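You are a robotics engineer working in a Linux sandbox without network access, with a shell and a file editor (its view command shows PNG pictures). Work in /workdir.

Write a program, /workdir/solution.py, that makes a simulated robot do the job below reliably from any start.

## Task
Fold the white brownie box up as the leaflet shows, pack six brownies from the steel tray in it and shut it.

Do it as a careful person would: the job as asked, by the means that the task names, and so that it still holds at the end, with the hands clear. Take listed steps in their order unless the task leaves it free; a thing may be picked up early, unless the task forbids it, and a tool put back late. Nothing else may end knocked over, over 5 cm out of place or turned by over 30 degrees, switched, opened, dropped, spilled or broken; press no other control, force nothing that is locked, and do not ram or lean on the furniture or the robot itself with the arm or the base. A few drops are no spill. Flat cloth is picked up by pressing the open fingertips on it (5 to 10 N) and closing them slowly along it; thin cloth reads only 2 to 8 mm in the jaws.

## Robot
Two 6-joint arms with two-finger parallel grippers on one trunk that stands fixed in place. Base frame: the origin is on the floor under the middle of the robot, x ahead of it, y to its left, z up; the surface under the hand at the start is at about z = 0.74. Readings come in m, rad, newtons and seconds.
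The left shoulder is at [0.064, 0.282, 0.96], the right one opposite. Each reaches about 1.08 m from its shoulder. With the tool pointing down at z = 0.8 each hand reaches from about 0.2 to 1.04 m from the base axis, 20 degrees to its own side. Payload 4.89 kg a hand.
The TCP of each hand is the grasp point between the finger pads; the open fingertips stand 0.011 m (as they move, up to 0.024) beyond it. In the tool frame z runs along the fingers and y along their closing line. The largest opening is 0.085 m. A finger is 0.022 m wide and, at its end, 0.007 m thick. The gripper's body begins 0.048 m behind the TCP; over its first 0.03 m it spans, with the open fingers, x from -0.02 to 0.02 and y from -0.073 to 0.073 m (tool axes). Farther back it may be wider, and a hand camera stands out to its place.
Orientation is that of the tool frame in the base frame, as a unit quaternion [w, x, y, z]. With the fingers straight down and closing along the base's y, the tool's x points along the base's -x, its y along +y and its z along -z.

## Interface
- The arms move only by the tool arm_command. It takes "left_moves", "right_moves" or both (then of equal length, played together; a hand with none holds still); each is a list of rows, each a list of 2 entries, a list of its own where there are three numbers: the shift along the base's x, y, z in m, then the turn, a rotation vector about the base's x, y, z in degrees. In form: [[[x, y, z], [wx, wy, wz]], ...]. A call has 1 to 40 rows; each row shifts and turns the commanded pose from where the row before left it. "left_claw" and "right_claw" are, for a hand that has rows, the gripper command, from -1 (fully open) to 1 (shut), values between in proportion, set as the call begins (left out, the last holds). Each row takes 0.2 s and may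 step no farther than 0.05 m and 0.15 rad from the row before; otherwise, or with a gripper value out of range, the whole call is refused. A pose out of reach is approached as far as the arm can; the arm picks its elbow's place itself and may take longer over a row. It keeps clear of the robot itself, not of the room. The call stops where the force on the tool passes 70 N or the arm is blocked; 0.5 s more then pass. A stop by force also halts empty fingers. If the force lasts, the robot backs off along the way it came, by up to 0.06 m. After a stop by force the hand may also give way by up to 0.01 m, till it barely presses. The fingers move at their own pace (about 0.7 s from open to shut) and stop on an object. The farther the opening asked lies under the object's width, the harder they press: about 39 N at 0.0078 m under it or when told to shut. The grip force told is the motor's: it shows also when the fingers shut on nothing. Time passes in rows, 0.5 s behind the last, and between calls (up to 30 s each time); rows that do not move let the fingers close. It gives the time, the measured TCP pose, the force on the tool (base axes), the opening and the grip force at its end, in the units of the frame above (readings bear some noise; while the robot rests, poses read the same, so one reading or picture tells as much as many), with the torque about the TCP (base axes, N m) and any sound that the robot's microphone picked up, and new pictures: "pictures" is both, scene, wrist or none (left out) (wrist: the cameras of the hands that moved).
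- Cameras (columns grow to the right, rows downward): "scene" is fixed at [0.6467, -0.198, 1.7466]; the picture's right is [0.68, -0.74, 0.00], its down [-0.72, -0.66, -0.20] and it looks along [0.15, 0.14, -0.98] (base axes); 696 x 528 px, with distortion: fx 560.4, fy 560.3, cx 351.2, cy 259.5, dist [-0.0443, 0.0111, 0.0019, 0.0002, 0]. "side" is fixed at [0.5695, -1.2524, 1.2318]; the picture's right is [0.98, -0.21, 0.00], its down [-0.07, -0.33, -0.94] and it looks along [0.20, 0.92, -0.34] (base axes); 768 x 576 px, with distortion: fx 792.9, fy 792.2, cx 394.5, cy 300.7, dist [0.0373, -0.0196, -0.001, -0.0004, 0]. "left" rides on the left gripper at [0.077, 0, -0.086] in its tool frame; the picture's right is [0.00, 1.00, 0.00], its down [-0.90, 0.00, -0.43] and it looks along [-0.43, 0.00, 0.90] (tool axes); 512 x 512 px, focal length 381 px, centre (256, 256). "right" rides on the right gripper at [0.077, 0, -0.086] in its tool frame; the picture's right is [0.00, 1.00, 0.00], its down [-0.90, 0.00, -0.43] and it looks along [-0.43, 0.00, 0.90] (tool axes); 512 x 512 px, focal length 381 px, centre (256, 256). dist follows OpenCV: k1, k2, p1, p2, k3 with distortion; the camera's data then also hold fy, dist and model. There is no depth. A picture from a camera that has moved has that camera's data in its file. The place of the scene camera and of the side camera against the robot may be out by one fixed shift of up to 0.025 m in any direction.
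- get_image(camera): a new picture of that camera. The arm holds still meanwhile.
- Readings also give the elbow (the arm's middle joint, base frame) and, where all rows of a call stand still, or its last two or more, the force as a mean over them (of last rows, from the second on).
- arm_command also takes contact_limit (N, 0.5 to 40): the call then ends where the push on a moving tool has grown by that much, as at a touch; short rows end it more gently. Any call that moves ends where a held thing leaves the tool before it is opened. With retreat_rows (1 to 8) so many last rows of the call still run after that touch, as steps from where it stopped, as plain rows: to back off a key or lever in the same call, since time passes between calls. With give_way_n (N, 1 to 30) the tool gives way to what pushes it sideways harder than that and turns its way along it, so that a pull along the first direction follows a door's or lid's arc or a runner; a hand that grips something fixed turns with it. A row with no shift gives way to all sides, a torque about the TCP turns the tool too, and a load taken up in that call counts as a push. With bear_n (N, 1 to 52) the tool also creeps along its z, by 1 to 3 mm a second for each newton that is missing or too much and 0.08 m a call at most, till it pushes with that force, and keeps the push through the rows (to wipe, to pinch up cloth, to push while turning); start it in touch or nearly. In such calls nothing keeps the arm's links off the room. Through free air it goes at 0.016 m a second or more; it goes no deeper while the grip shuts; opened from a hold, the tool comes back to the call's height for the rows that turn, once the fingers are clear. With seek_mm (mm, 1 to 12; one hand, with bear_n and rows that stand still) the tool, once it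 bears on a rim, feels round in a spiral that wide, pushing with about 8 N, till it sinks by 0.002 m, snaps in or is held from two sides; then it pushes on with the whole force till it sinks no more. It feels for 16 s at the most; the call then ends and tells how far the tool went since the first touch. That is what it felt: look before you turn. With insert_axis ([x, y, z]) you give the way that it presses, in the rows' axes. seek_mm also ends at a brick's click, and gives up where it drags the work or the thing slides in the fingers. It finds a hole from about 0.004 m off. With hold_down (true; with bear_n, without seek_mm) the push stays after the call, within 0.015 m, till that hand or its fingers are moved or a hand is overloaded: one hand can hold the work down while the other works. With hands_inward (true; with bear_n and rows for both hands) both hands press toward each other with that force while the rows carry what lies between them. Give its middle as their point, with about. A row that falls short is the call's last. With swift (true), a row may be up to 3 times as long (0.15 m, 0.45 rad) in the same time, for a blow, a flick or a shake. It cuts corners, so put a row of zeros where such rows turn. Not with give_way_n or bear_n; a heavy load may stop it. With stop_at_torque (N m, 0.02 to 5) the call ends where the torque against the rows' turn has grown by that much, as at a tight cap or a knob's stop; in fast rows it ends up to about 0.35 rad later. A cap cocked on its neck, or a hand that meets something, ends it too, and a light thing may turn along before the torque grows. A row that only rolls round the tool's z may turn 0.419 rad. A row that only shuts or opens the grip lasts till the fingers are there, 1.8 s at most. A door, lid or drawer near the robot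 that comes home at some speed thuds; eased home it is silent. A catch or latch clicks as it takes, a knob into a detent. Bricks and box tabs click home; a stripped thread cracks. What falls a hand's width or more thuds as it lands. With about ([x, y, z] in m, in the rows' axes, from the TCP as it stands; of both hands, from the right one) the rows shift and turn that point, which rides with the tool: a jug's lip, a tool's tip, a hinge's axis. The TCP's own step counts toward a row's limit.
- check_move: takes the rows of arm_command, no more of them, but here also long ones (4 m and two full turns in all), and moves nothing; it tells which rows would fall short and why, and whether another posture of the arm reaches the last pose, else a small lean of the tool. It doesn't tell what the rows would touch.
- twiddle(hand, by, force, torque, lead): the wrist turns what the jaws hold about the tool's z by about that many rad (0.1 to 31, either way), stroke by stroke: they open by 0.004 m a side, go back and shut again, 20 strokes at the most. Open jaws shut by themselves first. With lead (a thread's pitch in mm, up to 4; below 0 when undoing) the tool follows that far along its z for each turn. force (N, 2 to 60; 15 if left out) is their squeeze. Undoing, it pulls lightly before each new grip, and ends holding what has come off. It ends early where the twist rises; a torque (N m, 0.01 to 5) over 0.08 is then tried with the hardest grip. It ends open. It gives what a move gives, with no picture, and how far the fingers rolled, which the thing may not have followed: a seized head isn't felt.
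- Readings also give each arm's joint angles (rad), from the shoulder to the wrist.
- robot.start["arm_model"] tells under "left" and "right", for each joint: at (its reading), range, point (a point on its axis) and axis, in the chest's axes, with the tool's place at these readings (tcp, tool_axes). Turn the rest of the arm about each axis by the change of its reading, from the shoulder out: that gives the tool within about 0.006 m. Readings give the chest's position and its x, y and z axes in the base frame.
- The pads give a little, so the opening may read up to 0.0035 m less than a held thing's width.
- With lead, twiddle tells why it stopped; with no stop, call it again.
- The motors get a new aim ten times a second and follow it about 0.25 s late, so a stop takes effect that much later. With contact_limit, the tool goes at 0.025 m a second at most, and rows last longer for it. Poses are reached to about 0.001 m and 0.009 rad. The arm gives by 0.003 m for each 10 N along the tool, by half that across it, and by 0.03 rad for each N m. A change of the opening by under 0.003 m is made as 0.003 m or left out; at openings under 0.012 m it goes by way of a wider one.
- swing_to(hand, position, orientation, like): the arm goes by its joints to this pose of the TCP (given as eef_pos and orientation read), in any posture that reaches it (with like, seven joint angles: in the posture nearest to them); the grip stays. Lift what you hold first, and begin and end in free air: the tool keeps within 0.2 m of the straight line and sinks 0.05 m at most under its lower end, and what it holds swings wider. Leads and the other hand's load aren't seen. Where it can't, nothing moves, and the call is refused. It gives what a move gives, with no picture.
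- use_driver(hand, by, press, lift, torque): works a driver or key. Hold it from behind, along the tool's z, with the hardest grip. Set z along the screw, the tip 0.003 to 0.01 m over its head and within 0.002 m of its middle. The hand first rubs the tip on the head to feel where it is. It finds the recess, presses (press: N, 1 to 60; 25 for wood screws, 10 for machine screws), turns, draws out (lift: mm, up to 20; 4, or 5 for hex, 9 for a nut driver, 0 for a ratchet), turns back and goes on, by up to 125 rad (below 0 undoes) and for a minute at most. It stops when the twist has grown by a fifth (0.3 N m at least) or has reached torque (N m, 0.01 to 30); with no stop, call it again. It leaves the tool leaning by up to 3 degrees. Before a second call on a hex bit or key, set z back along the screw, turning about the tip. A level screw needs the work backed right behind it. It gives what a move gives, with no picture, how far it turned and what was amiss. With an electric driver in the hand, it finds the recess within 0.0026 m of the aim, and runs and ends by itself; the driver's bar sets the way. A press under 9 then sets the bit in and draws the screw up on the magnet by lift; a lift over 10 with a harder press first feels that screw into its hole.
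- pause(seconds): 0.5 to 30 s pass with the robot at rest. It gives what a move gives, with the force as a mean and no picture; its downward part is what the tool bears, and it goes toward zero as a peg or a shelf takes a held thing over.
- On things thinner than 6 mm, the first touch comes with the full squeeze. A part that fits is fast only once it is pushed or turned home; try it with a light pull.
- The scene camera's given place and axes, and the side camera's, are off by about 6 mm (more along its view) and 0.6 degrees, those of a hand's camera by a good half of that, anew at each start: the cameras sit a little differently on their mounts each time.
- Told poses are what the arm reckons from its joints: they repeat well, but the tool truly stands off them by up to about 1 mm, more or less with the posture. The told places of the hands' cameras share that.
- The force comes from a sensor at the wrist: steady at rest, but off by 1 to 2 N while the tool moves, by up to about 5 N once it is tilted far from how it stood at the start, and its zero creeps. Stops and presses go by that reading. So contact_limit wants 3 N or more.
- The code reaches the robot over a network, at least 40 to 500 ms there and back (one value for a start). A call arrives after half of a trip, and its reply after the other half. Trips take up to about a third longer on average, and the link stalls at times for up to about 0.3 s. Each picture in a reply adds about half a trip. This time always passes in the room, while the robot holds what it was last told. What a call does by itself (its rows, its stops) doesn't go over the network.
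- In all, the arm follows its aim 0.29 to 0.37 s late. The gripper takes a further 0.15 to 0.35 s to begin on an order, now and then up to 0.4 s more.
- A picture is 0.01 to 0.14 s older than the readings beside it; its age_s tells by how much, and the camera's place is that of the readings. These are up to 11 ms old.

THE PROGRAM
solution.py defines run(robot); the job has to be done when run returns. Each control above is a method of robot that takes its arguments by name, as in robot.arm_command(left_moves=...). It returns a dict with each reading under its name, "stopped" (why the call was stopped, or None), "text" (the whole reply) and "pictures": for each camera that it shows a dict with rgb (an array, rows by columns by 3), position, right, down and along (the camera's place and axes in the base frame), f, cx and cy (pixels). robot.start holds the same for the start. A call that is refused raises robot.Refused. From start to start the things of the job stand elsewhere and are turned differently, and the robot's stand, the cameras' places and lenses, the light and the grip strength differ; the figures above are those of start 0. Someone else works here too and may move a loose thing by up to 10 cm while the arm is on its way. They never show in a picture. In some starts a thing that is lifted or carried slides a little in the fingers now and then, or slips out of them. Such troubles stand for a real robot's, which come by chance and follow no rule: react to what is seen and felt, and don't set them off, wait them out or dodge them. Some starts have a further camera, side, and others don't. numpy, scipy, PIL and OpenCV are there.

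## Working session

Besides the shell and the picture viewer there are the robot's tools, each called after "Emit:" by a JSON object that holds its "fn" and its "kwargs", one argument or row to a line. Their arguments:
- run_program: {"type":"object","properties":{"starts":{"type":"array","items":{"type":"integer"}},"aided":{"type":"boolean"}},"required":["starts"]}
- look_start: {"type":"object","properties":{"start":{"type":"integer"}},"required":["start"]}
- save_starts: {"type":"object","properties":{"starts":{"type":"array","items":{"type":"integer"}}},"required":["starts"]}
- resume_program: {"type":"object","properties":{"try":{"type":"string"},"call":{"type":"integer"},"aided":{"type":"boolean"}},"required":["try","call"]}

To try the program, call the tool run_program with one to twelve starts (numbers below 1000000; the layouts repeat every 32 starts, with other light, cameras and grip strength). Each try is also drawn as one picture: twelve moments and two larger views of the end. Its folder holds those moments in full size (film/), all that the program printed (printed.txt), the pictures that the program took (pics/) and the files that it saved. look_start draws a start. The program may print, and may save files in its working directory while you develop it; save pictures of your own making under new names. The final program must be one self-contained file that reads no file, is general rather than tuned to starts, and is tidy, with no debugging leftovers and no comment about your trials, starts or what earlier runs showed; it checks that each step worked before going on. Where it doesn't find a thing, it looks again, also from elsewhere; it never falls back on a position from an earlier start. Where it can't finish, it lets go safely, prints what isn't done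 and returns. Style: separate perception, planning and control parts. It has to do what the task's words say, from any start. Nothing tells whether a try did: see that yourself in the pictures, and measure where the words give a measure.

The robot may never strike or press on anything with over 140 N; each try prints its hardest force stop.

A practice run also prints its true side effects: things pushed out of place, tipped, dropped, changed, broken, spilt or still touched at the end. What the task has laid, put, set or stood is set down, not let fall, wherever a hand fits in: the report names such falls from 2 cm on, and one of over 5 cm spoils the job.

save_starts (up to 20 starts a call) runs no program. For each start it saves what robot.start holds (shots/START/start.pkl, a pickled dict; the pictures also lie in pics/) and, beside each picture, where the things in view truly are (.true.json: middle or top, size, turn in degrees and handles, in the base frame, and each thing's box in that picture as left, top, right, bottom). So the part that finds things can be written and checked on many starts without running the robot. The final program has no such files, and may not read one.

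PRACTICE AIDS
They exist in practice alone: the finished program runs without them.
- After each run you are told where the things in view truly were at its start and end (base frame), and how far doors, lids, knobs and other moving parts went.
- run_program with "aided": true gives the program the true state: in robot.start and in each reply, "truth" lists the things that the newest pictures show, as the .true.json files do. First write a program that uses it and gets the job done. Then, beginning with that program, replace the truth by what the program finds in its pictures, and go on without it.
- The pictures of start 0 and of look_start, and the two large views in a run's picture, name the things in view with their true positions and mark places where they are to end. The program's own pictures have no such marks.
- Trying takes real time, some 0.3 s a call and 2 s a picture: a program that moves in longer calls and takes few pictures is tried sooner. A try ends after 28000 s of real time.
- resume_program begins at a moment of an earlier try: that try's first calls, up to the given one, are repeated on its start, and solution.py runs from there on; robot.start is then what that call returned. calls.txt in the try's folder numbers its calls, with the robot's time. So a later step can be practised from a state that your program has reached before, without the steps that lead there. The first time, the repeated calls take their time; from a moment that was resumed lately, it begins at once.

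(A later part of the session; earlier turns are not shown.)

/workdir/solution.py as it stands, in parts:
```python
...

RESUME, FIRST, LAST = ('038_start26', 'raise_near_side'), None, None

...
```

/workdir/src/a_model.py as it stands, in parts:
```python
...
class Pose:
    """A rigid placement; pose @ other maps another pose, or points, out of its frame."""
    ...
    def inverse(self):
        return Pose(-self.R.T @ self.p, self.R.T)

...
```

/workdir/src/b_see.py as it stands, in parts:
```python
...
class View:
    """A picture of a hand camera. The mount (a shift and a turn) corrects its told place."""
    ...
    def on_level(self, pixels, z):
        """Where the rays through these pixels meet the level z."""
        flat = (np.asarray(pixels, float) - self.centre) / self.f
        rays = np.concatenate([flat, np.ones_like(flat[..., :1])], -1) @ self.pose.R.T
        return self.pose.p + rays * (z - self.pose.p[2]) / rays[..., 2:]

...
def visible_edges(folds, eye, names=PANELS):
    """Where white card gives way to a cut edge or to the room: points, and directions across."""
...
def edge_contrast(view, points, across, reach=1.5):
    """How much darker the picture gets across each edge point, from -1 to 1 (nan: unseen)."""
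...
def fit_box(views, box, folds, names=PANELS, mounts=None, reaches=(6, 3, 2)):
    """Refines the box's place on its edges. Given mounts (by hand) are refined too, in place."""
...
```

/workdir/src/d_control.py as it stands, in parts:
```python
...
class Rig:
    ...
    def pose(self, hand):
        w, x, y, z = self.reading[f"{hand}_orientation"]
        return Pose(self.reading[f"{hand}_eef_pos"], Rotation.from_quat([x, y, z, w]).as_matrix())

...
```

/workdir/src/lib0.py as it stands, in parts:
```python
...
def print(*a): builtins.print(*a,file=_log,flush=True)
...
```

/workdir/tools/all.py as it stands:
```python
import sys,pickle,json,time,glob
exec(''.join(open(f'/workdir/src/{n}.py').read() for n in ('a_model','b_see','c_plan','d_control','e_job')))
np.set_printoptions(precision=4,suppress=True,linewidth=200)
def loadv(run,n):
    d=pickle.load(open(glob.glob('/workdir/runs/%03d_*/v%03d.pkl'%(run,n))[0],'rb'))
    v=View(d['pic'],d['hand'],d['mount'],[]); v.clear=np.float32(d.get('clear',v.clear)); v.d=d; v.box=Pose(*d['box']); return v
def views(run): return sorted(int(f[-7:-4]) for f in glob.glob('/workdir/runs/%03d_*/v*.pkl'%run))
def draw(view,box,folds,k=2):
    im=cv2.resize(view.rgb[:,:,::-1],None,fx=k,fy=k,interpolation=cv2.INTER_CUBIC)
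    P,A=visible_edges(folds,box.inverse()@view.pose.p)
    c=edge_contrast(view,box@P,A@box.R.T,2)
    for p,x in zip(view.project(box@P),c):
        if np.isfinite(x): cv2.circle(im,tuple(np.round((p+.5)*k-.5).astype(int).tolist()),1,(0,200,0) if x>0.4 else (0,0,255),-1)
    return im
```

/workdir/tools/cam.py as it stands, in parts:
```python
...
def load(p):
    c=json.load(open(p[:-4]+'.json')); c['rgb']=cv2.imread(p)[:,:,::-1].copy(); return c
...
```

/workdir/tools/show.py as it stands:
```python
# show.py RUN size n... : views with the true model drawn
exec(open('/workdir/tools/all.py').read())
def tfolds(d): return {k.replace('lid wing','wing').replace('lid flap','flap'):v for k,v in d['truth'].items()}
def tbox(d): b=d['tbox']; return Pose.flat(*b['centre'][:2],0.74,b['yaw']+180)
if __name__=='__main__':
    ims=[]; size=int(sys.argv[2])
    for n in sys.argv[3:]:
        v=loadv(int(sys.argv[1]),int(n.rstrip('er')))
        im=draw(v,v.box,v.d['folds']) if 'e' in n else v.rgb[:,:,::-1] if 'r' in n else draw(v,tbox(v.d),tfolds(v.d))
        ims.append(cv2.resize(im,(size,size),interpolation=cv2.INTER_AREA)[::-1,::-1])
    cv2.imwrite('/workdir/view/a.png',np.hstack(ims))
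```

```bash
cd /workdir; ls runs/038_start30/*.pkl | tr '\n' ' ' | sed 's/runs.038_start30.//g'; cat > /tmp/v.py <<'EOF'
exec(open('/workdir/tools/show.py').read().split("if __name__")[0])
def lv(d,n):
    d=pickle.load(open(f'/workdir/runs/{d}/v{n:03d}.pkl','rb')); v=View(d['pic'],d['hand'],d['mount'],[]); v.clear=np.float32(d['clear']); v.d=d; v.box=Pose(*d['box']); return v
ims=[]
for d,n in (('038_start26',56),('038_start30',71)):
    v=lv(d,n); f=tfolds(v.d); b=fit_box([v],tbox(v.d),f)
    for a in np.arange(78,98,1.5):
        P,A=visible_edges({**f,'near side':a},b.inverse()@v.pose.p,['near side']); c=edge_contrast(v,b@P,A@b.R.T); print('%.1f:%d:%.0f'%(a,np.isfinite(c).sum(),np.nansum(c)),end=' ')
    print(f['near side'])
    ims.append(draw(v,b,f,3)[0:420,650:1450])
cv2.imwrite('/workdir/view/a.png',np.hstack(ims))
v=lv('038_start3',0); print(v.on_level([[10,258],[60,259]],.74))
EOF
python3 /tmp/v.py
```

```text
state_fold_ears.pkl state_lock_front_wall.pkl state_raise_far_side.pkl state_raise_front_wall.pkl state_raise_near_side.pkl state_slide_to_edge.pkl state_survey.pkl v000.pkl v002.pkl v004.pkl v007.pkl v009.pkl v016.pkl v022.pkl v029.pkl v036.pkl v049.pkl v056.pkl v069.pkl v086.pkl v110.pkl v113.pkl 78.0:37:1 79.5:38:-28 81.0:38:-35 82.5:37:2 84.0:34:29 85.5:34:-28 87.0:83:12 88.5:73:33 90.0:73:59 91.5:104:65 93.0:103:24 94.5:103:16 96.0:103:25 97.5:103:32 83.3Traceback (most recent call last):
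  File "/tmp/v.py", line 6, in <module>
    v=lv(d,n); f=tfolds(v.d); b=fit_box([v],tbox(v.d),f)
  File "/tmp/v.py", line 3, in lv
    d=pickle.load(open(f'/workdir/runs/{d}/v{n:03d}.pkl','rb')); v=View(d['pic'],d['hand'],d['mount'],[]); v.clear=np.float32(d['clear']); v.d=d; v.box=Pose(*d['box']); return v
                  ~~~~^^^^^^^^^^^^^^^^^^^^^^^^^^^^^^^^^^^^^^^^
FileNotFoundError: [Errno 2] No such file or directory: '/workdir/runs/038_start30/v071.pkl'
```

View /workdir/view/a.png

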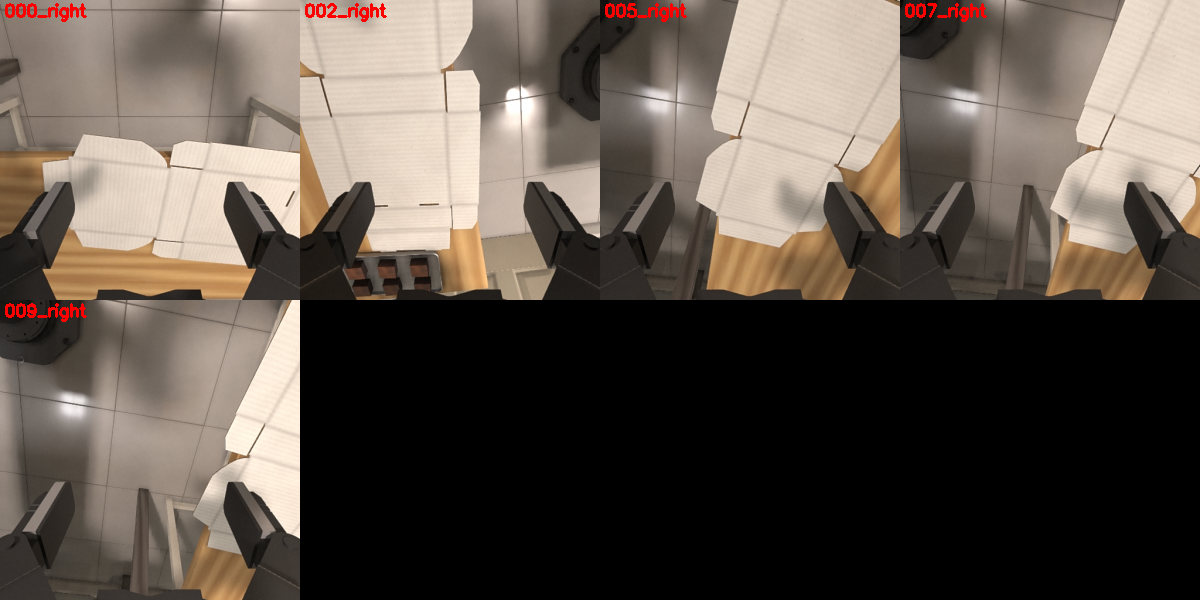

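```bash
cd /workdir && sed -i "s/'038_start30',71/'038_start30',69/" /tmp/v.py && python3 /tmp/v.py
```

```text
78.0:37:1 79.5:38:-28 81.0:38:-35 82.5:37:2 84.0:34:29 85.5:34:-28 87.0:83:12 88.5:73:33 90.0:73:59 91.5:104:65 93.0:103:24 94.5:103:16 96.0:103:25 97.5:103:32 83.3
78.0:41:-3 79.5:41:-4 81.0:40:-5 82.5:38:-30 84.0:38:-35 85.5:34:21 87.0:34:-6 88.5:83:-26 90.0:80:-22 91.5:77:28 93.0:106:62 94.5:104:13 96.0:104:3 97.5:105:6 85.6
[[ 0.6811 -0.4686  0.74  ]
 [ 0.6822 -0.4207  0.74  ]]
```

View /workdir/view/a.png

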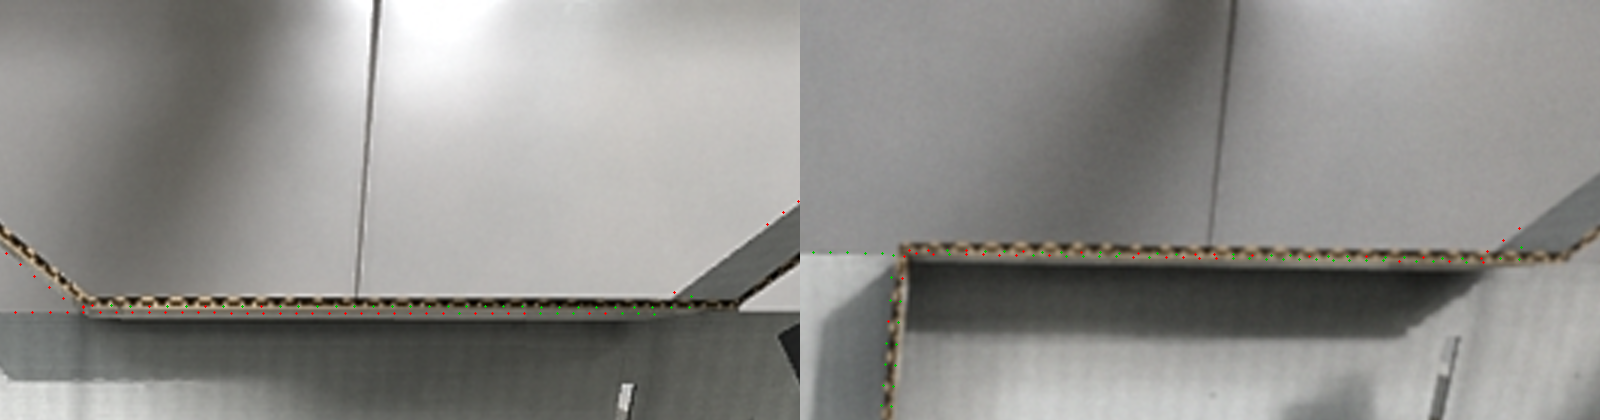

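```bash
cd /workdir && ls && wc -l src/*.py && cat src/a_model.py
```

```text
pics
runs
shots
solution.py
src
start0
tools
view
  224 src/a_model.py
  263 src/b_see.py
  229 src/c_plan.py
  120 src/d_control.py
  370 src/e_job.py
   56 src/lib0.py
   10 src/x.py
   89 src/z_dev.py
 1361 total
"""Fold a brownie box from its flat blank, pack six brownies in it and shut it.

The file has five parts: the models of box and robot, perception, planning, control, and the job.
Lengths are in metres and angles in degrees.

Box frame: the origin is on the table under the middle of the box's floor, v points to the front
wall, z up, and u = v x z to the far side wall (the near one faces the robot).
"""
import re
from collections import namedtuple
from itertools import product

import cv2
import numpy as np
from scipy.optimize import least_squares
from scipy.spatial.transform import Rotation

# ======================================================================================
# Models
# ======================================================================================

U, V, Z = np.eye(3)
HANDS = ("left", "right")


class Failure(Exception):
    """A step of the job could not be done."""


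def vec(*values):
    return np.array(values, float)


def unit(vector):
    return vector / np.linalg.norm(vector, axis=-1, keepdims=True)


def sin(angle):
    return np.sin(np.radians(angle))


def cos(angle):
    return np.cos(np.radians(angle))


def tan(angle):
    return np.tan(np.radians(angle))


def wrap(angle, period=360.0):
    return (angle + period / 2) % period - period / 2


def turn(axis, angle):
    return cv2.Rodrigues(np.radians(angle) * np.asarray(axis, float))[0]


class Pose:
    """A rigid placement; pose @ other maps another pose, or points, out of its frame."""

    def __init__(self, p=(0, 0, 0), R=np.eye(3)):
        self.p, self.R = np.array(p, float), np.array(R, float)

    @classmethod
    def flat(cls, x, y, z, yaw):
        return cls((x, y, z), turn(Z, yaw))

    @classmethod
    def about(cls, point, axis, angle):
        R = turn(axis, angle)
        return cls(point - R @ point, R)

    def __matmul__(self, other):
        if isinstance(other, Pose):
            return Pose(self.R @ other.p + self.p, self.R @ other.R)
        return np.asarray(other) @ self.R.T + self.p

    def inverse(self):
        return Pose(-self.R.T @ self.p, self.R.T)

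    def shifted(self, by):
        return Pose(self.p + by, self.R)

    @property
    def yaw(self):
        return np.degrees(np.arctan2(self.R[1, 0], self.R[0, 0]))


TABLE_HEIGHT = 0.74      # nominal; the hands feel for the true one
CARD = 0.0028            # thickness of the board
SIDE_U = 0.0865          # crease of a side wall
SIDE_HEIGHT = 0.0522
EAR_V = 0.0883           # crease of an ear
WALL_V = 0.0917          # creases of the front wall and the back wall
WALL_HEIGHT = 0.053
WALL_TOP = 0.0068        # strip between the front wall and the inner wall
INNER_HEIGHT = 0.0502
LID_LENGTH = 0.173
LID_START = -WALL_V - WALL_HEIGHT
LID_END = LID_START - LID_LENGTH
WING_U = 0.082           # crease of a lid wing
WING_HEIGHT = 0.0445
FLAP_HEIGHT = 0.0427
BROWNIE = vec(0.036, 0.036, 0.019)
BROWNIE_COUNT = 6
TRAY = vec(0.22, 0.13)
TRAY_FLOOR = 0.004
SIGN = {"near": -1, "far": 1}

# An outline runs round the panel in the flat blank; "cut" tells which of its edges are free.
Panel = namedtuple("Panel", "parent pivot axis outline cut")


def make_panels():
    def panel(parent, pivot, outward, outline, creases=(0,)):
        cut = [k not in creases for k in range(len(outline))]
        return Panel(parent, vec(*pivot, CARD / 2), np.cross(outward, Z), np.array(outline), cut)

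    def strip(half, v0, v1, end_half=None):
        end_half = end_half or half
        return [(-half, v0), (half, v0), (end_half, v1), (-end_half, v1)]

    top = WALL_V + WALL_HEIGHT
    inner, end, tip = top + WALL_TOP, top + WALL_TOP + INNER_HEIGHT, top + LID_LENGTH
    tab = [(0.0805, end), (0.065, end), (0.062, end + 0.003), (0.033, end + 0.003), (0.030, end)]
    panels = {
        "floor": panel(None, (0, 0), V, strip(SIDE_U, -WALL_V, WALL_V), range(4)),
        "front wall": panel("floor", (0, WALL_V), V, strip(0.0875, WALL_V, top), (0, 2)),
        "wall top": panel("front wall", (0, top), V, strip(0.083, top, inner), (0, 2)),
        "inner wall": panel("wall top", (0, inner), V, [(-0.083, inner), (0.083, inner)]
                            + tab + [(-u, v) for u, v in tab[::-1]]),
        "back wall": panel("floor", (0, -WALL_V), -V, strip(SIDE_U, -WALL_V, -top), (0, 2)),
        "lid": panel("back wall", (0, -top), -V, strip(WING_U, -top, -tip), range(4)),
        "flap": panel("lid", (0, -tip), -V, strip(0.077, -tip, -tip - FLAP_HEIGHT, 0.0655)),
    }
    rim = SIDE_U + SIDE_HEIGHT
    side = [(SIDE_U, -EAR_V), (SIDE_U, EAR_V), (rim, EAR_V), (rim, -EAR_V)]
    ear = [(0.0888, EAR_V), (0.137, EAR_V), (0.137, 0.127), (0.127, 0.147), (0.0888, 0.147)]
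    wing = [(WING_U, -0.3085), (WING_U, -0.150), (0.090, -0.1515), (0.099, -0.157),
            (0.106, -0.164), (0.117, -0.180), (0.1265, -0.199), (0.1265, -0.292)]
    for name, s in SIGN.items():
        panels[f"{name} side"] = panel("floor", (s * SIDE_U, 0), s * U, side * vec(s, 1), (0, 1, 3))
        panels[f"{name} wing"] = panel("lid", (s * WING_U, 0), s * U, wing * vec(s, 1))
        for place, e in (("front", 1), ("back", -1)):
            panels[f"{name} {place} ear"] = panel(f"{name} side", (0, e * EAR_V), e * V,
                                                  ear * vec(s, e))
    return panels


PANELS = make_panels()


def panel_poses(folds):
    """For each panel, the pose that takes it from the flat blank to the folded box."""
    poses = {None: Pose()}
    for name, panel in PANELS.items():
        poses[name] = poses[panel.parent] @ Pose.about(panel.pivot, panel.axis, folds.get(name, 0))
    return poses


def carried_by(name):
    """The panel and all that hang on it."""
    names = [name]
    for other, panel in PANELS.items():
        if panel.parent in names:
            names.append(other)
    return names


MAX_OPENING = 0.085
FINGER_HALF_WIDTH = 0.011
FINGER_END = 0.007       # thickness of a finger at its end
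FINGER_BACK = 0.013      # and from 6 mm behind its end on
CAMERA = Pose((0.077, 0, -0.086), [[0, -0.903, -0.43], [1, 0, 0], [0, -0.43, 0.903]])
WRIST_HULLS = [list(product((-0.06, 0.05), (-0.06, 0.06), (-0.07, -0.35))),
               list(product((0.04, 0.105), (-0.03, 0.03), (-0.075, -0.14)))]


def tip_length(opening):
    """How far the fingertips stand beyond the TCP; the fingers swing on links."""
    return np.sqrt(0.057 ** 2 - (opening / 2 - 0.006) ** 2) - 0.0328


def finger_points(opening):
    """Points along the edges of both fingers, in the tool frame."""
    heights = np.arange(0, 0.0481, 0.001)
    backs = np.interp(heights, [0.005, 0.007, 0.038, 0.048],
                      [FINGER_END, FINGER_BACK, FINGER_BACK, 0.031])
    return np.array([(x, s * (opening / 2 + y), tip_length(opening) - h)
                     for h, back in zip(heights, backs) for y in (0, back)
                     for x in (-FINGER_HALF_WIDTH, FINGER_HALF_WIDTH) for s in (-1, 1)])


def finger_hulls(opening):
    """Corner points of bodies that enclose the fingers, in the tool frame."""
    tip, inner = tip_length(opening), opening / 2 - 0.004
    parts = (((tip + 0.005, inner, inner + 0.021), (tip - 0.04, inner, inner + 0.021)),
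             ((tip - 0.036, inner, inner + 0.04), (-0.075, 0, 0.075)))
    return [[(x, s * y, z) for z, *ys in part for y in ys for x in (-0.02, 0.018)]
            for part in parts for s in (-1, 1)]


class Arm:
    """The link lengths of one arm, to tell what it reaches."""

    def __init__(self, start, hand):
        model = start["arm_model"][hand]
        points, across = np.array(model["point"]), np.array(model["axis"][1])
        in_plane = points - np.outer(points @ across, across)
        self.shoulder = points[0] + start["chest position"]
        self.length = sum(np.linalg.norm(in_plane[b] - in_plane[a]) for a, b in ((1, 3), (3, 4)))
        self.offset = (points[5] - points[0]) @ across
        self.link = abs((points[6] - points[5]) @ model["axis"][5])
        self.tool = abs((model["tcp"] - points[5]) @ model["axis"][6])

    def spare(self, pose):
        """How much farther the arm could stretch when its TCP is at this pose."""
        wrist = pose.p - self.tool * pose.R[:, 2] - self.shoulder
        pan = np.arctan2(wrist[1], wrist[0]) - np.arcsin(self.offset / np.hypot(*wrist[:2]))
        across = vec(-np.sin(pan), np.cos(pan), 0)
        joint = wrist - self.offset * across - self.link * unit(np.cross(pose.R[:, 2], across))
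        return self.length - np.linalg.norm(joint)
```

```bash
cd /workdir && cat src/b_see.py
```

```text
# ======================================================================================
# Perception
# ======================================================================================

class View:
    """A picture of a hand camera. The mount (a shift and a turn) corrects its told place."""

    def __init__(self, picture, hand, mount, bodies):
        self.hand, self.rgb, self.f = hand, np.asarray(picture["rgb"]), picture["f"]
        self.centre = vec(picture["cx"], picture["cy"]) - 0.5
        self.told = Pose(picture["position"],
                         np.column_stack([picture[k] for k in ("right", "down", "along")]))
        self.set_mount(mount)
        smooth = cv2.GaussianBlur(self.rgb.astype(np.float32), (0, 0), 0.6)
        self.log = np.log(smooth + 12)
        # Card, wood and the brown cut edges differ most in blue.
        self.blue = np.ascontiguousarray(self.log[..., 2])
        self.clear = np.ones(self.rgb.shape[:2], np.float32)
        for corners in bodies:
            self.hide(corners)

    def set_mount(self, mount):
        self.pose = self.told @ Pose(mount[:3], turn(mount[3:], 1))

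    def hide(self, corners):
        """Leaves out the part of the picture that a body with these corners covers."""
        if ((corners - self.pose.p) @ self.pose.R[:, 2]).max() > 0.01:
            cv2.fillConvexPoly(self.clear, cv2.convexHull(self.project(corners).astype(np.int32)), 0)

    def project(self, points):
        local = (points - self.pose.p) @ self.pose.R
        return self.f * local[..., :2] / np.maximum(local[..., 2:], 0.01) + self.centre

    def on_level(self, pixels, z):
        """Where the rays through these pixels meet the level z."""
        flat = (np.asarray(pixels, float) - self.centre) / self.f
        rays = np.concatenate([flat, np.ones_like(flat[..., :1])], -1) @ self.pose.R.T
        return self.pose.p + rays * (z - self.pose.p[2]) / rays[..., 2:]

    def sample(self, image, pixels):
        """The image's values at these pixels; nan outside the picture or on the fingers."""
        if not pixels.size:
            return np.zeros(pixels.shape[:-1])
        grid = pixels.reshape(-1, pixels.shape[-2], 2).astype(np.float32)
        values = cv2.remap(image, grid, None, cv2.INTER_LINEAR)
        values[cv2.remap(self.clear, grid, None, cv2.INTER_LINEAR) < 0.99] = np.nan
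        return values.reshape(pixels.shape[:-1])


def inside_outline(points, outline):
    a, b = outline, np.roll(outline, -1, 0)
    x, y = points[:, :1], points[:, 1:2]
    spans = (a[:, 1] > y) != (b[:, 1] > y)
    crossing = a[:, 0] + (y - a[:, 1]) * (b[:, 0] - a[:, 0]) / (b[:, 1] - a[:, 1] + 1e-12)
    return (spans & (x < crossing)).sum(1) % 2 == 1


def rim_of(panel, spacing=0.005):
    """Points round a flat panel, the outward direction at each, and whether the edge is cut."""
    points, outward, cut = [], [], []
    for a, b, is_cut in zip(panel.outline, np.roll(panel.outline, -1, 0), panel.cut):
        count = int(np.linalg.norm(b - a) / spacing)
        normal = np.cross(unit(vec(*(b - a), 0)), Z)
        if inside_outline(((a + b) / 2 + 0.0005 * normal[:2])[None], panel.outline)[0]:
            normal = -normal
        points += [vec(*(a + (b - a) * (k + 0.5) / count), CARD / 2) for k in range(count)]
        outward += [normal] * count
        cut += [is_cut] * count
    return np.array(points), np.array(outward), np.array(cut)


RIMS = {name: rim_of(panel) for name, panel in PANELS.items()}


def first_card(eye, targets, poses):
    """How far from the eye the line to each target first meets a panel (inf where it doesn't)."""
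    nearest = np.full(len(targets), np.inf)
    rays = unit(targets - eye)
    for name, panel in PANELS.items():
        origin, along = poses[name].inverse() @ eye, rays @ poses[name].R
        distance = (CARD / 2 - origin[2]) / (along[:, 2] + 1e-12)
        hit = inside_outline(origin + along * distance[:, None], panel.outline) & (distance > 0)
        nearest[hit] = np.minimum(nearest, distance)[hit]
    return nearest


def visible_edges(folds, eye, names=PANELS):
    """Where white card gives way to a cut edge or to the room: points, and directions across."""
    poses = panel_poses(folds)
    parts = []
    for name in names:
        (points, outward, cut), pose = RIMS[name], poses[name]
        points, outward, normal = pose @ points, outward @ pose.R.T, pose.R[:, 2]
        rays = unit(points - eye)
        away = np.outer(np.sign(rays @ normal), normal)
        dark = cut & ((rays * outward).sum(1) < -0.3)
        across = unit(np.cross(rays, np.cross(outward, normal)))
        across *= np.sign((across * (outward + away * dark[:, None])).sum(1, keepdims=True))
        parts.append((points - away * CARD / 2, across, dark))
        parts.append(((points + away * CARD / 2)[dark], -across[dark], dark[dark]))
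    points, across, dark = (np.concatenate(column) for column in zip(*parts))
    in_sight = first_card(eye, points, poses) > np.linalg.norm(points - eye, axis=1) - 0.004
    card_before, card_beyond = (np.isfinite(first_card(eye, points + by * across, poses))
                                for by in (-0.002, 0.004))
    keep = in_sight & card_before & (dark | ~card_beyond)
    return points[keep], across[keep]


def edge_contrast(view, points, across, reach=1.5):
    """How much darker the picture gets across each edge point, from -1 to 1 (nan: unseen)."""
    pixels = view.project(points)
    normals = unit(view.project(points + 0.001 * across) - pixels)
    drop = (view.sample(view.blue, pixels - reach * normals)
            - view.sample(view.blue, pixels + reach * normals))
    return np.clip(drop / 0.25, -1, 1)


def box_match(view, box, folds, names):
    """The share of the box's expected edges that the picture shows."""
    points, across = visible_edges(folds, box.inverse() @ view.pose.p, names)
    contrast = edge_contrast(view, box @ points, across @ box.R.T, 2.0)
    seen = contrast[np.isfinite(contrast)]
    return np.sum(seen > 0.4) / max(len(seen), 50)


def search_box(view, box, folds, names, span, yaw_span, step):
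    """The placement within the spans round a guess that fits the picture best."""
    points, across = visible_edges(folds, box.inverse() @ view.pose.p, names)
    pick = np.linspace(0, len(points) - 1, 110).astype(int)
    pairs = np.stack([points[pick] - step * across[pick], points[pick] + step * across[pick]])
    blur = 0.4 * step * view.f / np.linalg.norm(view.pose.p - box.p)
    image = cv2.GaussianBlur(view.blue, (0, 0), blur)
    ticks = np.arange(-span, span + 1e-6, step)
    shifts = np.array([(x, y, 0) for x in ticks for y in ticks if np.hypot(x, y) <= span + 1e-6])
    best = (-np.inf, box)
    for yaw in np.linspace(-yaw_span, yaw_span, 2 * int(yaw_span / (330 * step)) + 3):
        turned = Pose.flat(*box.p, box.yaw + yaw)
        inner, outer = (view.sample(image, view.project(side + shifts[:, None]))
                        for side in turned @ pairs)
        score = np.nansum(np.clip(inner - outer, -0.3, 0.3), 1)
        if score.max() > best[0]:
            best = (score.max(), turned.shifted(shifts[score.argmax()]))
    return best[1]


def locate_edges(view, image, points, across, reach, least=0.04):
    """Matches edge points with the steepest fall in the image nearby: points, pixels, normals."""
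    pixels = view.project(points)
    normals = unit(view.project(points + 0.001 * across) - pixels)
    offsets = np.arange(-reach - 1, reach + 1.01, 0.25)
    profile = view.sample(image, pixels[:, None] + offsets[:, None] * normals[:, None])
    whole = np.isfinite(profile).all(1)
    fall = np.nan_to_num(profile[:, :-4] - profile[:, 4:])
    offsets = offsets[2:-2]
    peak = (fall * (1 - 0.3 * (offsets / reach) ** 2)).argmax(1)
    height = fall[np.arange(len(peak)), peak]
    weight = np.maximum(fall - height[:, None] / 2, 0) * (abs(offsets - offsets[peak, None]) < 1.6)
    found = (weight @ offsets) / (weight.sum(1) + 1e-9)
    keep = whole & (height > least) & (abs(found) < reach)
    return points[keep], (pixels + found[:, None] * normals)[keep], normals[keep]


def fit_box(views, box, folds, names=PANELS, mounts=None, reaches=(6, 3, 2)):
    """Refines the box's place on its edges. Given mounts (by hand) are refined too, in place."""
    hands = sorted({view.hand for view in views}) if mounts else []
    usual = np.tile([0.003] * 3 + [0.3] * 3, len(hands))
    state = np.concatenate([box.p[:2], [box.yaw]] + [mounts[hand] for hand in hands])
    table = box.p[2]

    def apply(values):
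        for k, hand in enumerate(hands):
            mounts[hand] = values[3 + 6 * k:9 + 6 * k].copy()
        for view in views if hands else ():
            view.set_mount(mounts[view.hand])
        return Pose.flat(values[0], values[1], table, values[2])

    def misfit(values, matches):
        placed = apply(values)
        errors = [((view.project(placed @ points) - pixels) * normals).sum(1)
                  for view, points, pixels, normals in matches]
        return np.concatenate(errors + [0.6 * values[3:] / usual])

    for reach in reaches:
        matches = []
        for view in views:
            points, across = visible_edges(folds, box.inverse() @ view.pose.p, names)
            image = np.exp(view.blue - np.percentile(view.blue[::4, ::4], 90))
            points, pixels, normals = locate_edges(view, image, box @ points, across @ box.R.T, reach)
            matches.append((view, box.inverse() @ points, pixels, normals))
        if sum(len(match[1]) for match in matches) < 20:
            break
        state = least_squares(misfit, state, args=(matches,), loss="cauchy", f_scale=reach / 3,
                              x_scale=np.r_[0.003, 0.003, 1, usual], max_nfev=15).x
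        box = apply(state)
    return box


def measure_fold(views, box, folds, name, low, high, names):
    """The angle of one crease that fits the pictures best, and the share of edges that agree."""
    def agreement(angle):
        values = []
        for view in views:
            points, across = visible_edges({**folds, name: angle}, box.inverse() @ view.pose.p, names)
            values.append(edge_contrast(view, box @ points, across @ box.R.T))
        values = np.concatenate(values)
        return np.nansum(values) / (np.isfinite(values).sum() + 6)

    coarse = max(np.arange(low, high + 0.1, 2.5), key=agreement)
    score, angle = max((agreement(a), a) for a in coarse + np.arange(-1.6, 1.7, 0.8))
    return angle, score


def find_table_edge(view, box):
    """The x of the table's near edge, where the wood's colour ends; None if it isn't seen."""
    xs = np.arange(0.45, view.pose.p[0], 0.001)
    ys = box.p[1] + np.arange(-0.35, 0.2, 0.004)
    grid = np.stack(np.broadcast_arrays(xs[:, None], ys, box.p[2]), -1)
    warmth = view.sample(view.log[..., 0] - view.log[..., 2], view.project(grid))
    for shift in (-0.008, 0.008):
        local = box.inverse() @ (grid.reshape(-1, 3) + shift * U)
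        for panel in PANELS.values():
            warmth[inside_outline(local, panel.outline).reshape(warmth.shape)] = np.nan
    rise = warmth[4:] - warmth[:-4]
    score = np.nansum(np.minimum(rise, 0.6), 1) / np.maximum(np.isfinite(rise).sum(1), 25)
    return xs[score.argmax() + 2] if score.max() > 0.12 else None


def cocoa_map(view, grid):
    """For each point of a grid, how much the picture has a brownie's hue there, from 0 to 1."""
    # In this mix of the colours steel, card and wood look alike, lit or in shadow.
    hue = view.log @ np.float32([2, -2.75, 0.75])
    hue = view.sample(hue, view.project(grid))
    return np.clip((hue - np.nanmedian(hue) - 0.08) / 0.16, 0, 1)


def square_pattern(yaw, step):
    """A brownie's top as 1 in a frame of -1, both scaled by their areas."""
    ticks = np.arange(-round(0.033 / step), round(0.033 / step) + 1) * step
    x, y = ticks[:, None], ticks
    out = np.maximum(abs(x * cos(yaw) + y * sin(yaw)), abs(y * cos(yaw) - x * sin(yaw))) - BROWNIE[0] / 2
    top, whole = (np.clip(0.5 - (out - margin) / step, 0, 1) for margin in (0, 0.006))
    return np.float32(top / top.sum() - (whole - top) / (whole - top).sum())


def find_brownies(view, level, centre, span=0.2):
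    """The places of the brownies that lie in full view on this level, round a centre."""
    step, yaws = 0.001, np.arange(-45, 45, 3)
    ticks = np.arange(-span, span, step)
    grid = np.stack(np.broadcast_arrays(centre[0] + ticks[:, None], centre[1] + ticks, level), -1)
    # Only over a brownie's footprint does its hue show both at its foot and at its top.
    cocoa = np.minimum(*(cocoa_map(view, grid + height * Z) for height in (0.005, BROWNIE[2])))
    scores = np.array([cv2.filter2D(np.nan_to_num(cocoa), -1, square_pattern(yaw, step))
                       for yaw in yaws])
    best, found = scores.max(0), []
    while best.max() > 0.55:
        i, j = np.unravel_index(best.argmax(), best.shape)
        distance = np.linalg.norm(grid - grid[i, j], axis=-1)
        if np.isfinite(cocoa[distance < 0.024]).mean() > 0.95:
            found.append(Pose.flat(*grid[i, j], yaws[scores[:, i, j].argmax()]))
        best[distance < 0.028] = 0
    return found
```

```bash
cd /workdir && cat src/c_plan.py
```

```text
# ======================================================================================
# Planning: poses and paths of the hands, in the box frame unless told otherwise
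# ======================================================================================

DOWN = np.diag([-1.0, 1.0, -1.0])
EDGE_U = -0.045          # where the table ends under the blank while it is folded
STRADDLE = 0.056         # opening of the fingers round the front wall
FORK = 0.0055           # and round a single panel, which they turn without squeezing
EAR_SWEEP = 0.065        # and round a side wall and its ear,
EAR_PINCH = 0.018        # which they then fold nearly together
CLASP = 0.06             # and round the corner of lid and back wall
BROWNIE_FREE = 0.046     # and round a brownie,
BROWNIE_HELD = 0.033     # which they then hold with 2 to 3 N
DRAG_SLIP = 1.14         # fingertips slide a little on card that they drag
SLOTS = [vec(u, v, CARD) for u in (0.046, 0, -0.046) for v in (-0.033, 0.026)]


def axes(spin=0, lean=0, toward=90):
    """Tool axes: fingers down and closing along v, spun about z, the wrist leaned to a bearing."""
    return turn((-sin(toward), cos(toward), 0), lean) @ turn(Z, spin) @ DOWN


BEHIND = axes(0, 42, -90)
FRONT = axes(0, 42, 90)


def hand_at(tip, R, opening=0):
    """The TCP pose that has the middle between the fingertips at this point."""
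    return Pose(tip - tip_length(opening) * R[:, 2], R)


def lowest(tool, opening=0):
    return (tool @ finger_points(opening))[:, 2].min()


def standing(u, v, z, R, opening=0):
    """The pose whose lowest fingertip corner is on the level z."""
    tool = hand_at(vec(u, v, z), R, opening)
    return tool.shifted((z - lowest(tool, opening)) * Z)


def drawn_back(tool, by):
    return tool.shifted(-by * tool.R[:, 2])


def viewpoint(target, distance, R):
    """The pose from which the hand's camera sees the target, clear of the fingers."""
    return Pose(target - R @ (CAMERA.p + distance * vec(-sin(15), 0, cos(15))), R)


def against(name, folds, spot, R, by=(0, 0, 0), floor=0.003, opening=0):
    """The pose in which the fingers touch a panel's outside at about this spot of it.

    "by" is the part of the fingers that does so, in the tool's axes from the tip.
    """
    panel = panel_poses(folds)[name]
    tool = hand_at(panel @ vec(*spot, 0) - R @ by, R, opening)
    points = finger_points(opening)
    points = panel.inverse() @ tool @ points[points[:, 1] * by[1] >= 0]
    depth = points[inside_outline(points, PANELS[name].outline), 2].max()
    tool = tool.shifted(-depth * panel.R[:, 2])
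    return drawn_back(tool, max(0, floor - lowest(tool, opening)) / -R[2, 2])


def steps(start, end, step=10):
    return np.linspace(start, end, int(np.ceil(abs(end - start) / step)) + 1)


def tray_corners(brownies):
    """The corners of the tray under two rows of three brownies, in the base frame."""
    places = np.array([brownie.p[:2] for brownie in brownies])
    directions = np.linalg.svd(places - places.mean(0))[2]
    return places.mean(0) + (TRAY / 2 * [(1, 1), (1, -1), (-1, -1), (-1, 1)]) @ directions


def work_place(box, table_edge, tray):
    """Where the blank is folded: square to the table, clear of the tray, partly over the edge."""
    return Pose.flat(table_edge - EDGE_U, tray[:, 1].min() - 0.24, box.p[2], 0)


def squaring_push(yaw):
    """A push on the flat blank's near edge that turns it back by this angle: path and effect."""
    # Pushed at one end, it swings about a point beyond its middle.
    u, v, centre = (-0.082, 0.174, -0.21) if yaw > 0 else (-0.1265, -0.26, 0.11)
    touch = standing(u - FINGER_HALF_WIDTH, v, 0.0012, axes())
    swings = [Pose.about(centre * V, Z, -angle) for angle in steps(0, yaw, 5)]
    return [touch.shifted(-0.008 * U)] + [swing @ touch for swing in swings], swings[-1]


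def side_arc(side, start, end, lean):
    """Folds a side wall; while it is low, the fingers lean outward as a ramp under its rim."""
    s, name = SIGN[side], f"{side} side"
    return [against(name, {name: angle}, (s * (SIDE_U + np.interp(angle, [90, 140], [SIDE_HEIGHT, 0.044])), -0.045),
                    axes(0, np.interp(angle, [35, 90], [lean, 0]), 90 - 90 * s),
                    (s * FINGER_HALF_WIDTH, 0, np.interp(angle, [90, 140], [-0.018, 0])),
                    floor=0.003 if side == "far" else -1).shifted(np.interp(angle, [125, 150], [0, -0.006]) * Z)
            for angle in steps(start, end)]


def ear_sweep(name, folds):
    """One open finger folds an ear in, and the other comes to stand outside the side wall."""
    side, place, _ = name.split()
    s, e, R = SIGN[side], 1 if place == "front" else -1, axes(90)
    spot, finger = (s * (SIDE_U + 0.026), e * (EAR_V + 0.034)), (0, s * (EAR_SWEEP / 2 + 0.005), 0)
    path = [against(name, {f"{side} side": np.interp(angle, [0, 50], [folds[f"{side} side"], 86]), name: angle},
                    spot, R, finger, opening=EAR_SWEEP) for angle in steps(-80, 110, 15)]
    pinch = standing(s * (SIDE_U + CARD / 2 - EAR_PINCH / 2), e * (EAR_V - 0.024), 0.021, R, EAR_PINCH)
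    return path + [pinch]


def front_wall_arc(edge_u, lean):
    """From under the inner wall's overhanging corner till the front wall stands."""
    end = WALL_V + WALL_HEIGHT + WALL_TOP + INNER_HEIGHT
    return [against("inner wall", {"front wall": angle},
                    (np.interp(angle, [20, 90], [edge_u - 0.026, -0.02]), end),
                    axes(0, np.interp(angle, [20, 80], [42, lean])), (0, -FINGER_BACK, -0.018), -1)
            for angle in steps(-5, 90, 9)]


def rolled(over):
    top = np.interp(over, [0, 130, 180], [0, 95, 90])
    return {"front wall": 90, "wall top": top, "inner wall": over - top}


def roll_over(over, opening=None):
    """One fingertip on the inner wall when it is so far over, the other outside the front wall."""
    R = axes(0, np.interp(over, [85, 130], [30, 0]))
    tip = panel_poses(rolled(over))["inner wall"] @ vec(-0.01, WALL_V + WALL_HEIGHT + WALL_TOP + 0.036, 0)
    opening = opening or (WALL_V + CARD / 2 - tip[1]) / R[1, 1]
    return hand_at(tip + opening / 2 * R[:, 1], R, opening), opening


def back_wall_arc(start, end):
    """The fingers carry the lid up by the corner of its near wing, which is off the table."""
    return [against("near wing", {"back wall": min(angle, 90), "lid": max(angle - 90, 0)},
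                    (-0.096, np.interp(angle, [30, 70], [-0.305, -0.285])), BEHIND,
                    (0, FINGER_BACK, np.interp(angle, [30, 70], [-0.02, 0])), -1)
            for angle in steps(start, end, 8)]


def astride(name, folds, tip, opening):
    """The fingers on both sides of the lid or of one of its panels, come from the lid's free end."""
    return panel_poses(folds)[name] @ hand_at(vec(*tip), np.column_stack([-U, Z, V]), opening)


def wing_twist(side, folds, start, end):
    s, name = SIGN[side], f"{side} wing"
    return [astride(name, {**folds, name: angle}, (s * (WING_U + 0.032), -0.274, CARD / 2), FORK)
            for angle in steps(start, end)]


def wing_push(side, wall, angle):
    """The side of the shut fingers on a wing, when the back wall and the wing have these angles."""
    s, name = SIGN[side], f"{side} wing"
    radius, overlap = (np.interp(angle, [90, 140], ends) for ends in ([WING_HEIGHT, 0.035], [0.018, 0]))
    flat = against(name, {name: angle}, (s * (WING_U + radius), -0.222), axes(), (s * FINGER_HALF_WIDTH, 0, -overlap))
    return panel_poses({"back wall": wall})["lid"] @ flat


def wing_crease(side, wall):
    """Stands a wing up, takes the lid down to the table by it, and there folds it right over."""
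    return ([wing_push(side, wall, angle) for angle in steps(20, 98)]
            + [wing_push(side, angle, 98) for angle in steps(wall, 0)]
            + [wing_push(side, 0, angle) for angle in steps(98, 178)])


def flap_twist(folds, start, end):
    tip = (0, LID_END - 0.018, CARD / 2)
    return [astride("flap", {**folds, "flap": angle}, tip, FORK) for angle in steps(start, end)]


def beyond_walls(points):
    """How far outside the box's walls the points are; below 0 inside."""
    return np.max(abs(points[..., :2]) - (SIDE_U, EAR_V), -1)


def is_packed(brownie):
    """Whether it lies in the box and leaves room for the wings and the flap."""
    corners = brownie @ (BROWNIE * list(product((-0.5, 0.5), (-0.5, 0.5), (0,))))
    return beyond_walls(corners).max() < -0.01


def finger_room(tool, brownies):
    """The least gap between the fingers, open round a brownie, and other brownies or the walls."""
    points = tool @ finger_points(BROWNIE_FREE)
    low = points[points[:, 2] < WALL_HEIGHT]
    gaps = [(np.sign(beyond_walls(tool.p)) * beyond_walls(low)).min() - 0.005]
    low = points[points[:, 2] < BROWNIE[2] + TRAY_FLOOR]
    gaps += [abs(brownie.inverse() @ low)[:, :2].max(1).min() - BROWNIE[0] / 2 for brownie in brownies]
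    return min(gaps)


def transfers(brownie, others):
    """Pairs of poses in which a hand could take this brownie and set it down in a free slot."""
    for slot, quarter, lean in product(SLOTS, (0, -90, 90), (8, 15, 22)):
        hold = standing(0, 0, 0.003, axes(0, lean, 180), BROWNIE_HELD)
        take = Pose.flat(*brownie.p, wrap(brownie.yaw, 90) + quarter) @ hold
        leave = hold.shifted(slot + 0.0005 * Z)
        vacant = all(abs(other.p - slot).max() > BROWNIE[0] + 0.003 for other in others)
        if vacant and min(finger_room(take, others), finger_room(leave, others)) > 0:
            yield take, leave


def flap_lift(flap, wall):
    """The shut fingers under the bent flap, by which they lift the lid."""
    radius, overlap = (np.interp(wall + flap, [40, 60], ends) for ends in ([FLAP_HEIGHT, 0.022], [0.022, 0.004]))
    return against("flap", {"back wall": wall, "flap": flap}, (0, LID_END - radius), BEHIND, (0, FINGER_BACK, -overlap))


def lid_push(angle):
    """The shut fingers behind the lid; low down on it they keep the back wall upright."""
    radius = np.interp(angle, [45, 85], [LID_LENGTH - 0.02, 0.018])
    by = (0, np.interp(angle, [90, 138], [FINGER_END, 0]), 0)
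    folds = {"back wall": min(angle, 90), "lid": max(angle - 90, 0)}
    return against("lid", folds, (0, LID_START - radius), BEHIND, by)


def lid_clasp(angle):
    """One open finger on the lid, when it is folded so far, and the other behind the back wall."""
    radius = CLASP * BEHIND[1, 1] / sin(angle)
    tip = panel_poses({"back wall": 90, "lid": angle})["lid"] @ vec(0, LID_START - radius, 0)
    return hand_at(tip - CLASP / 2 * BEHIND[:, 1], BEHIND, CLASP)


def flap_tuck(lid, flap):
    folds = {"back wall": 90, "lid": lid, "flap": flap}
    return against("flap", folds, (0, LID_END - 0.02), FRONT, (0, -FINGER_END, 0))
```

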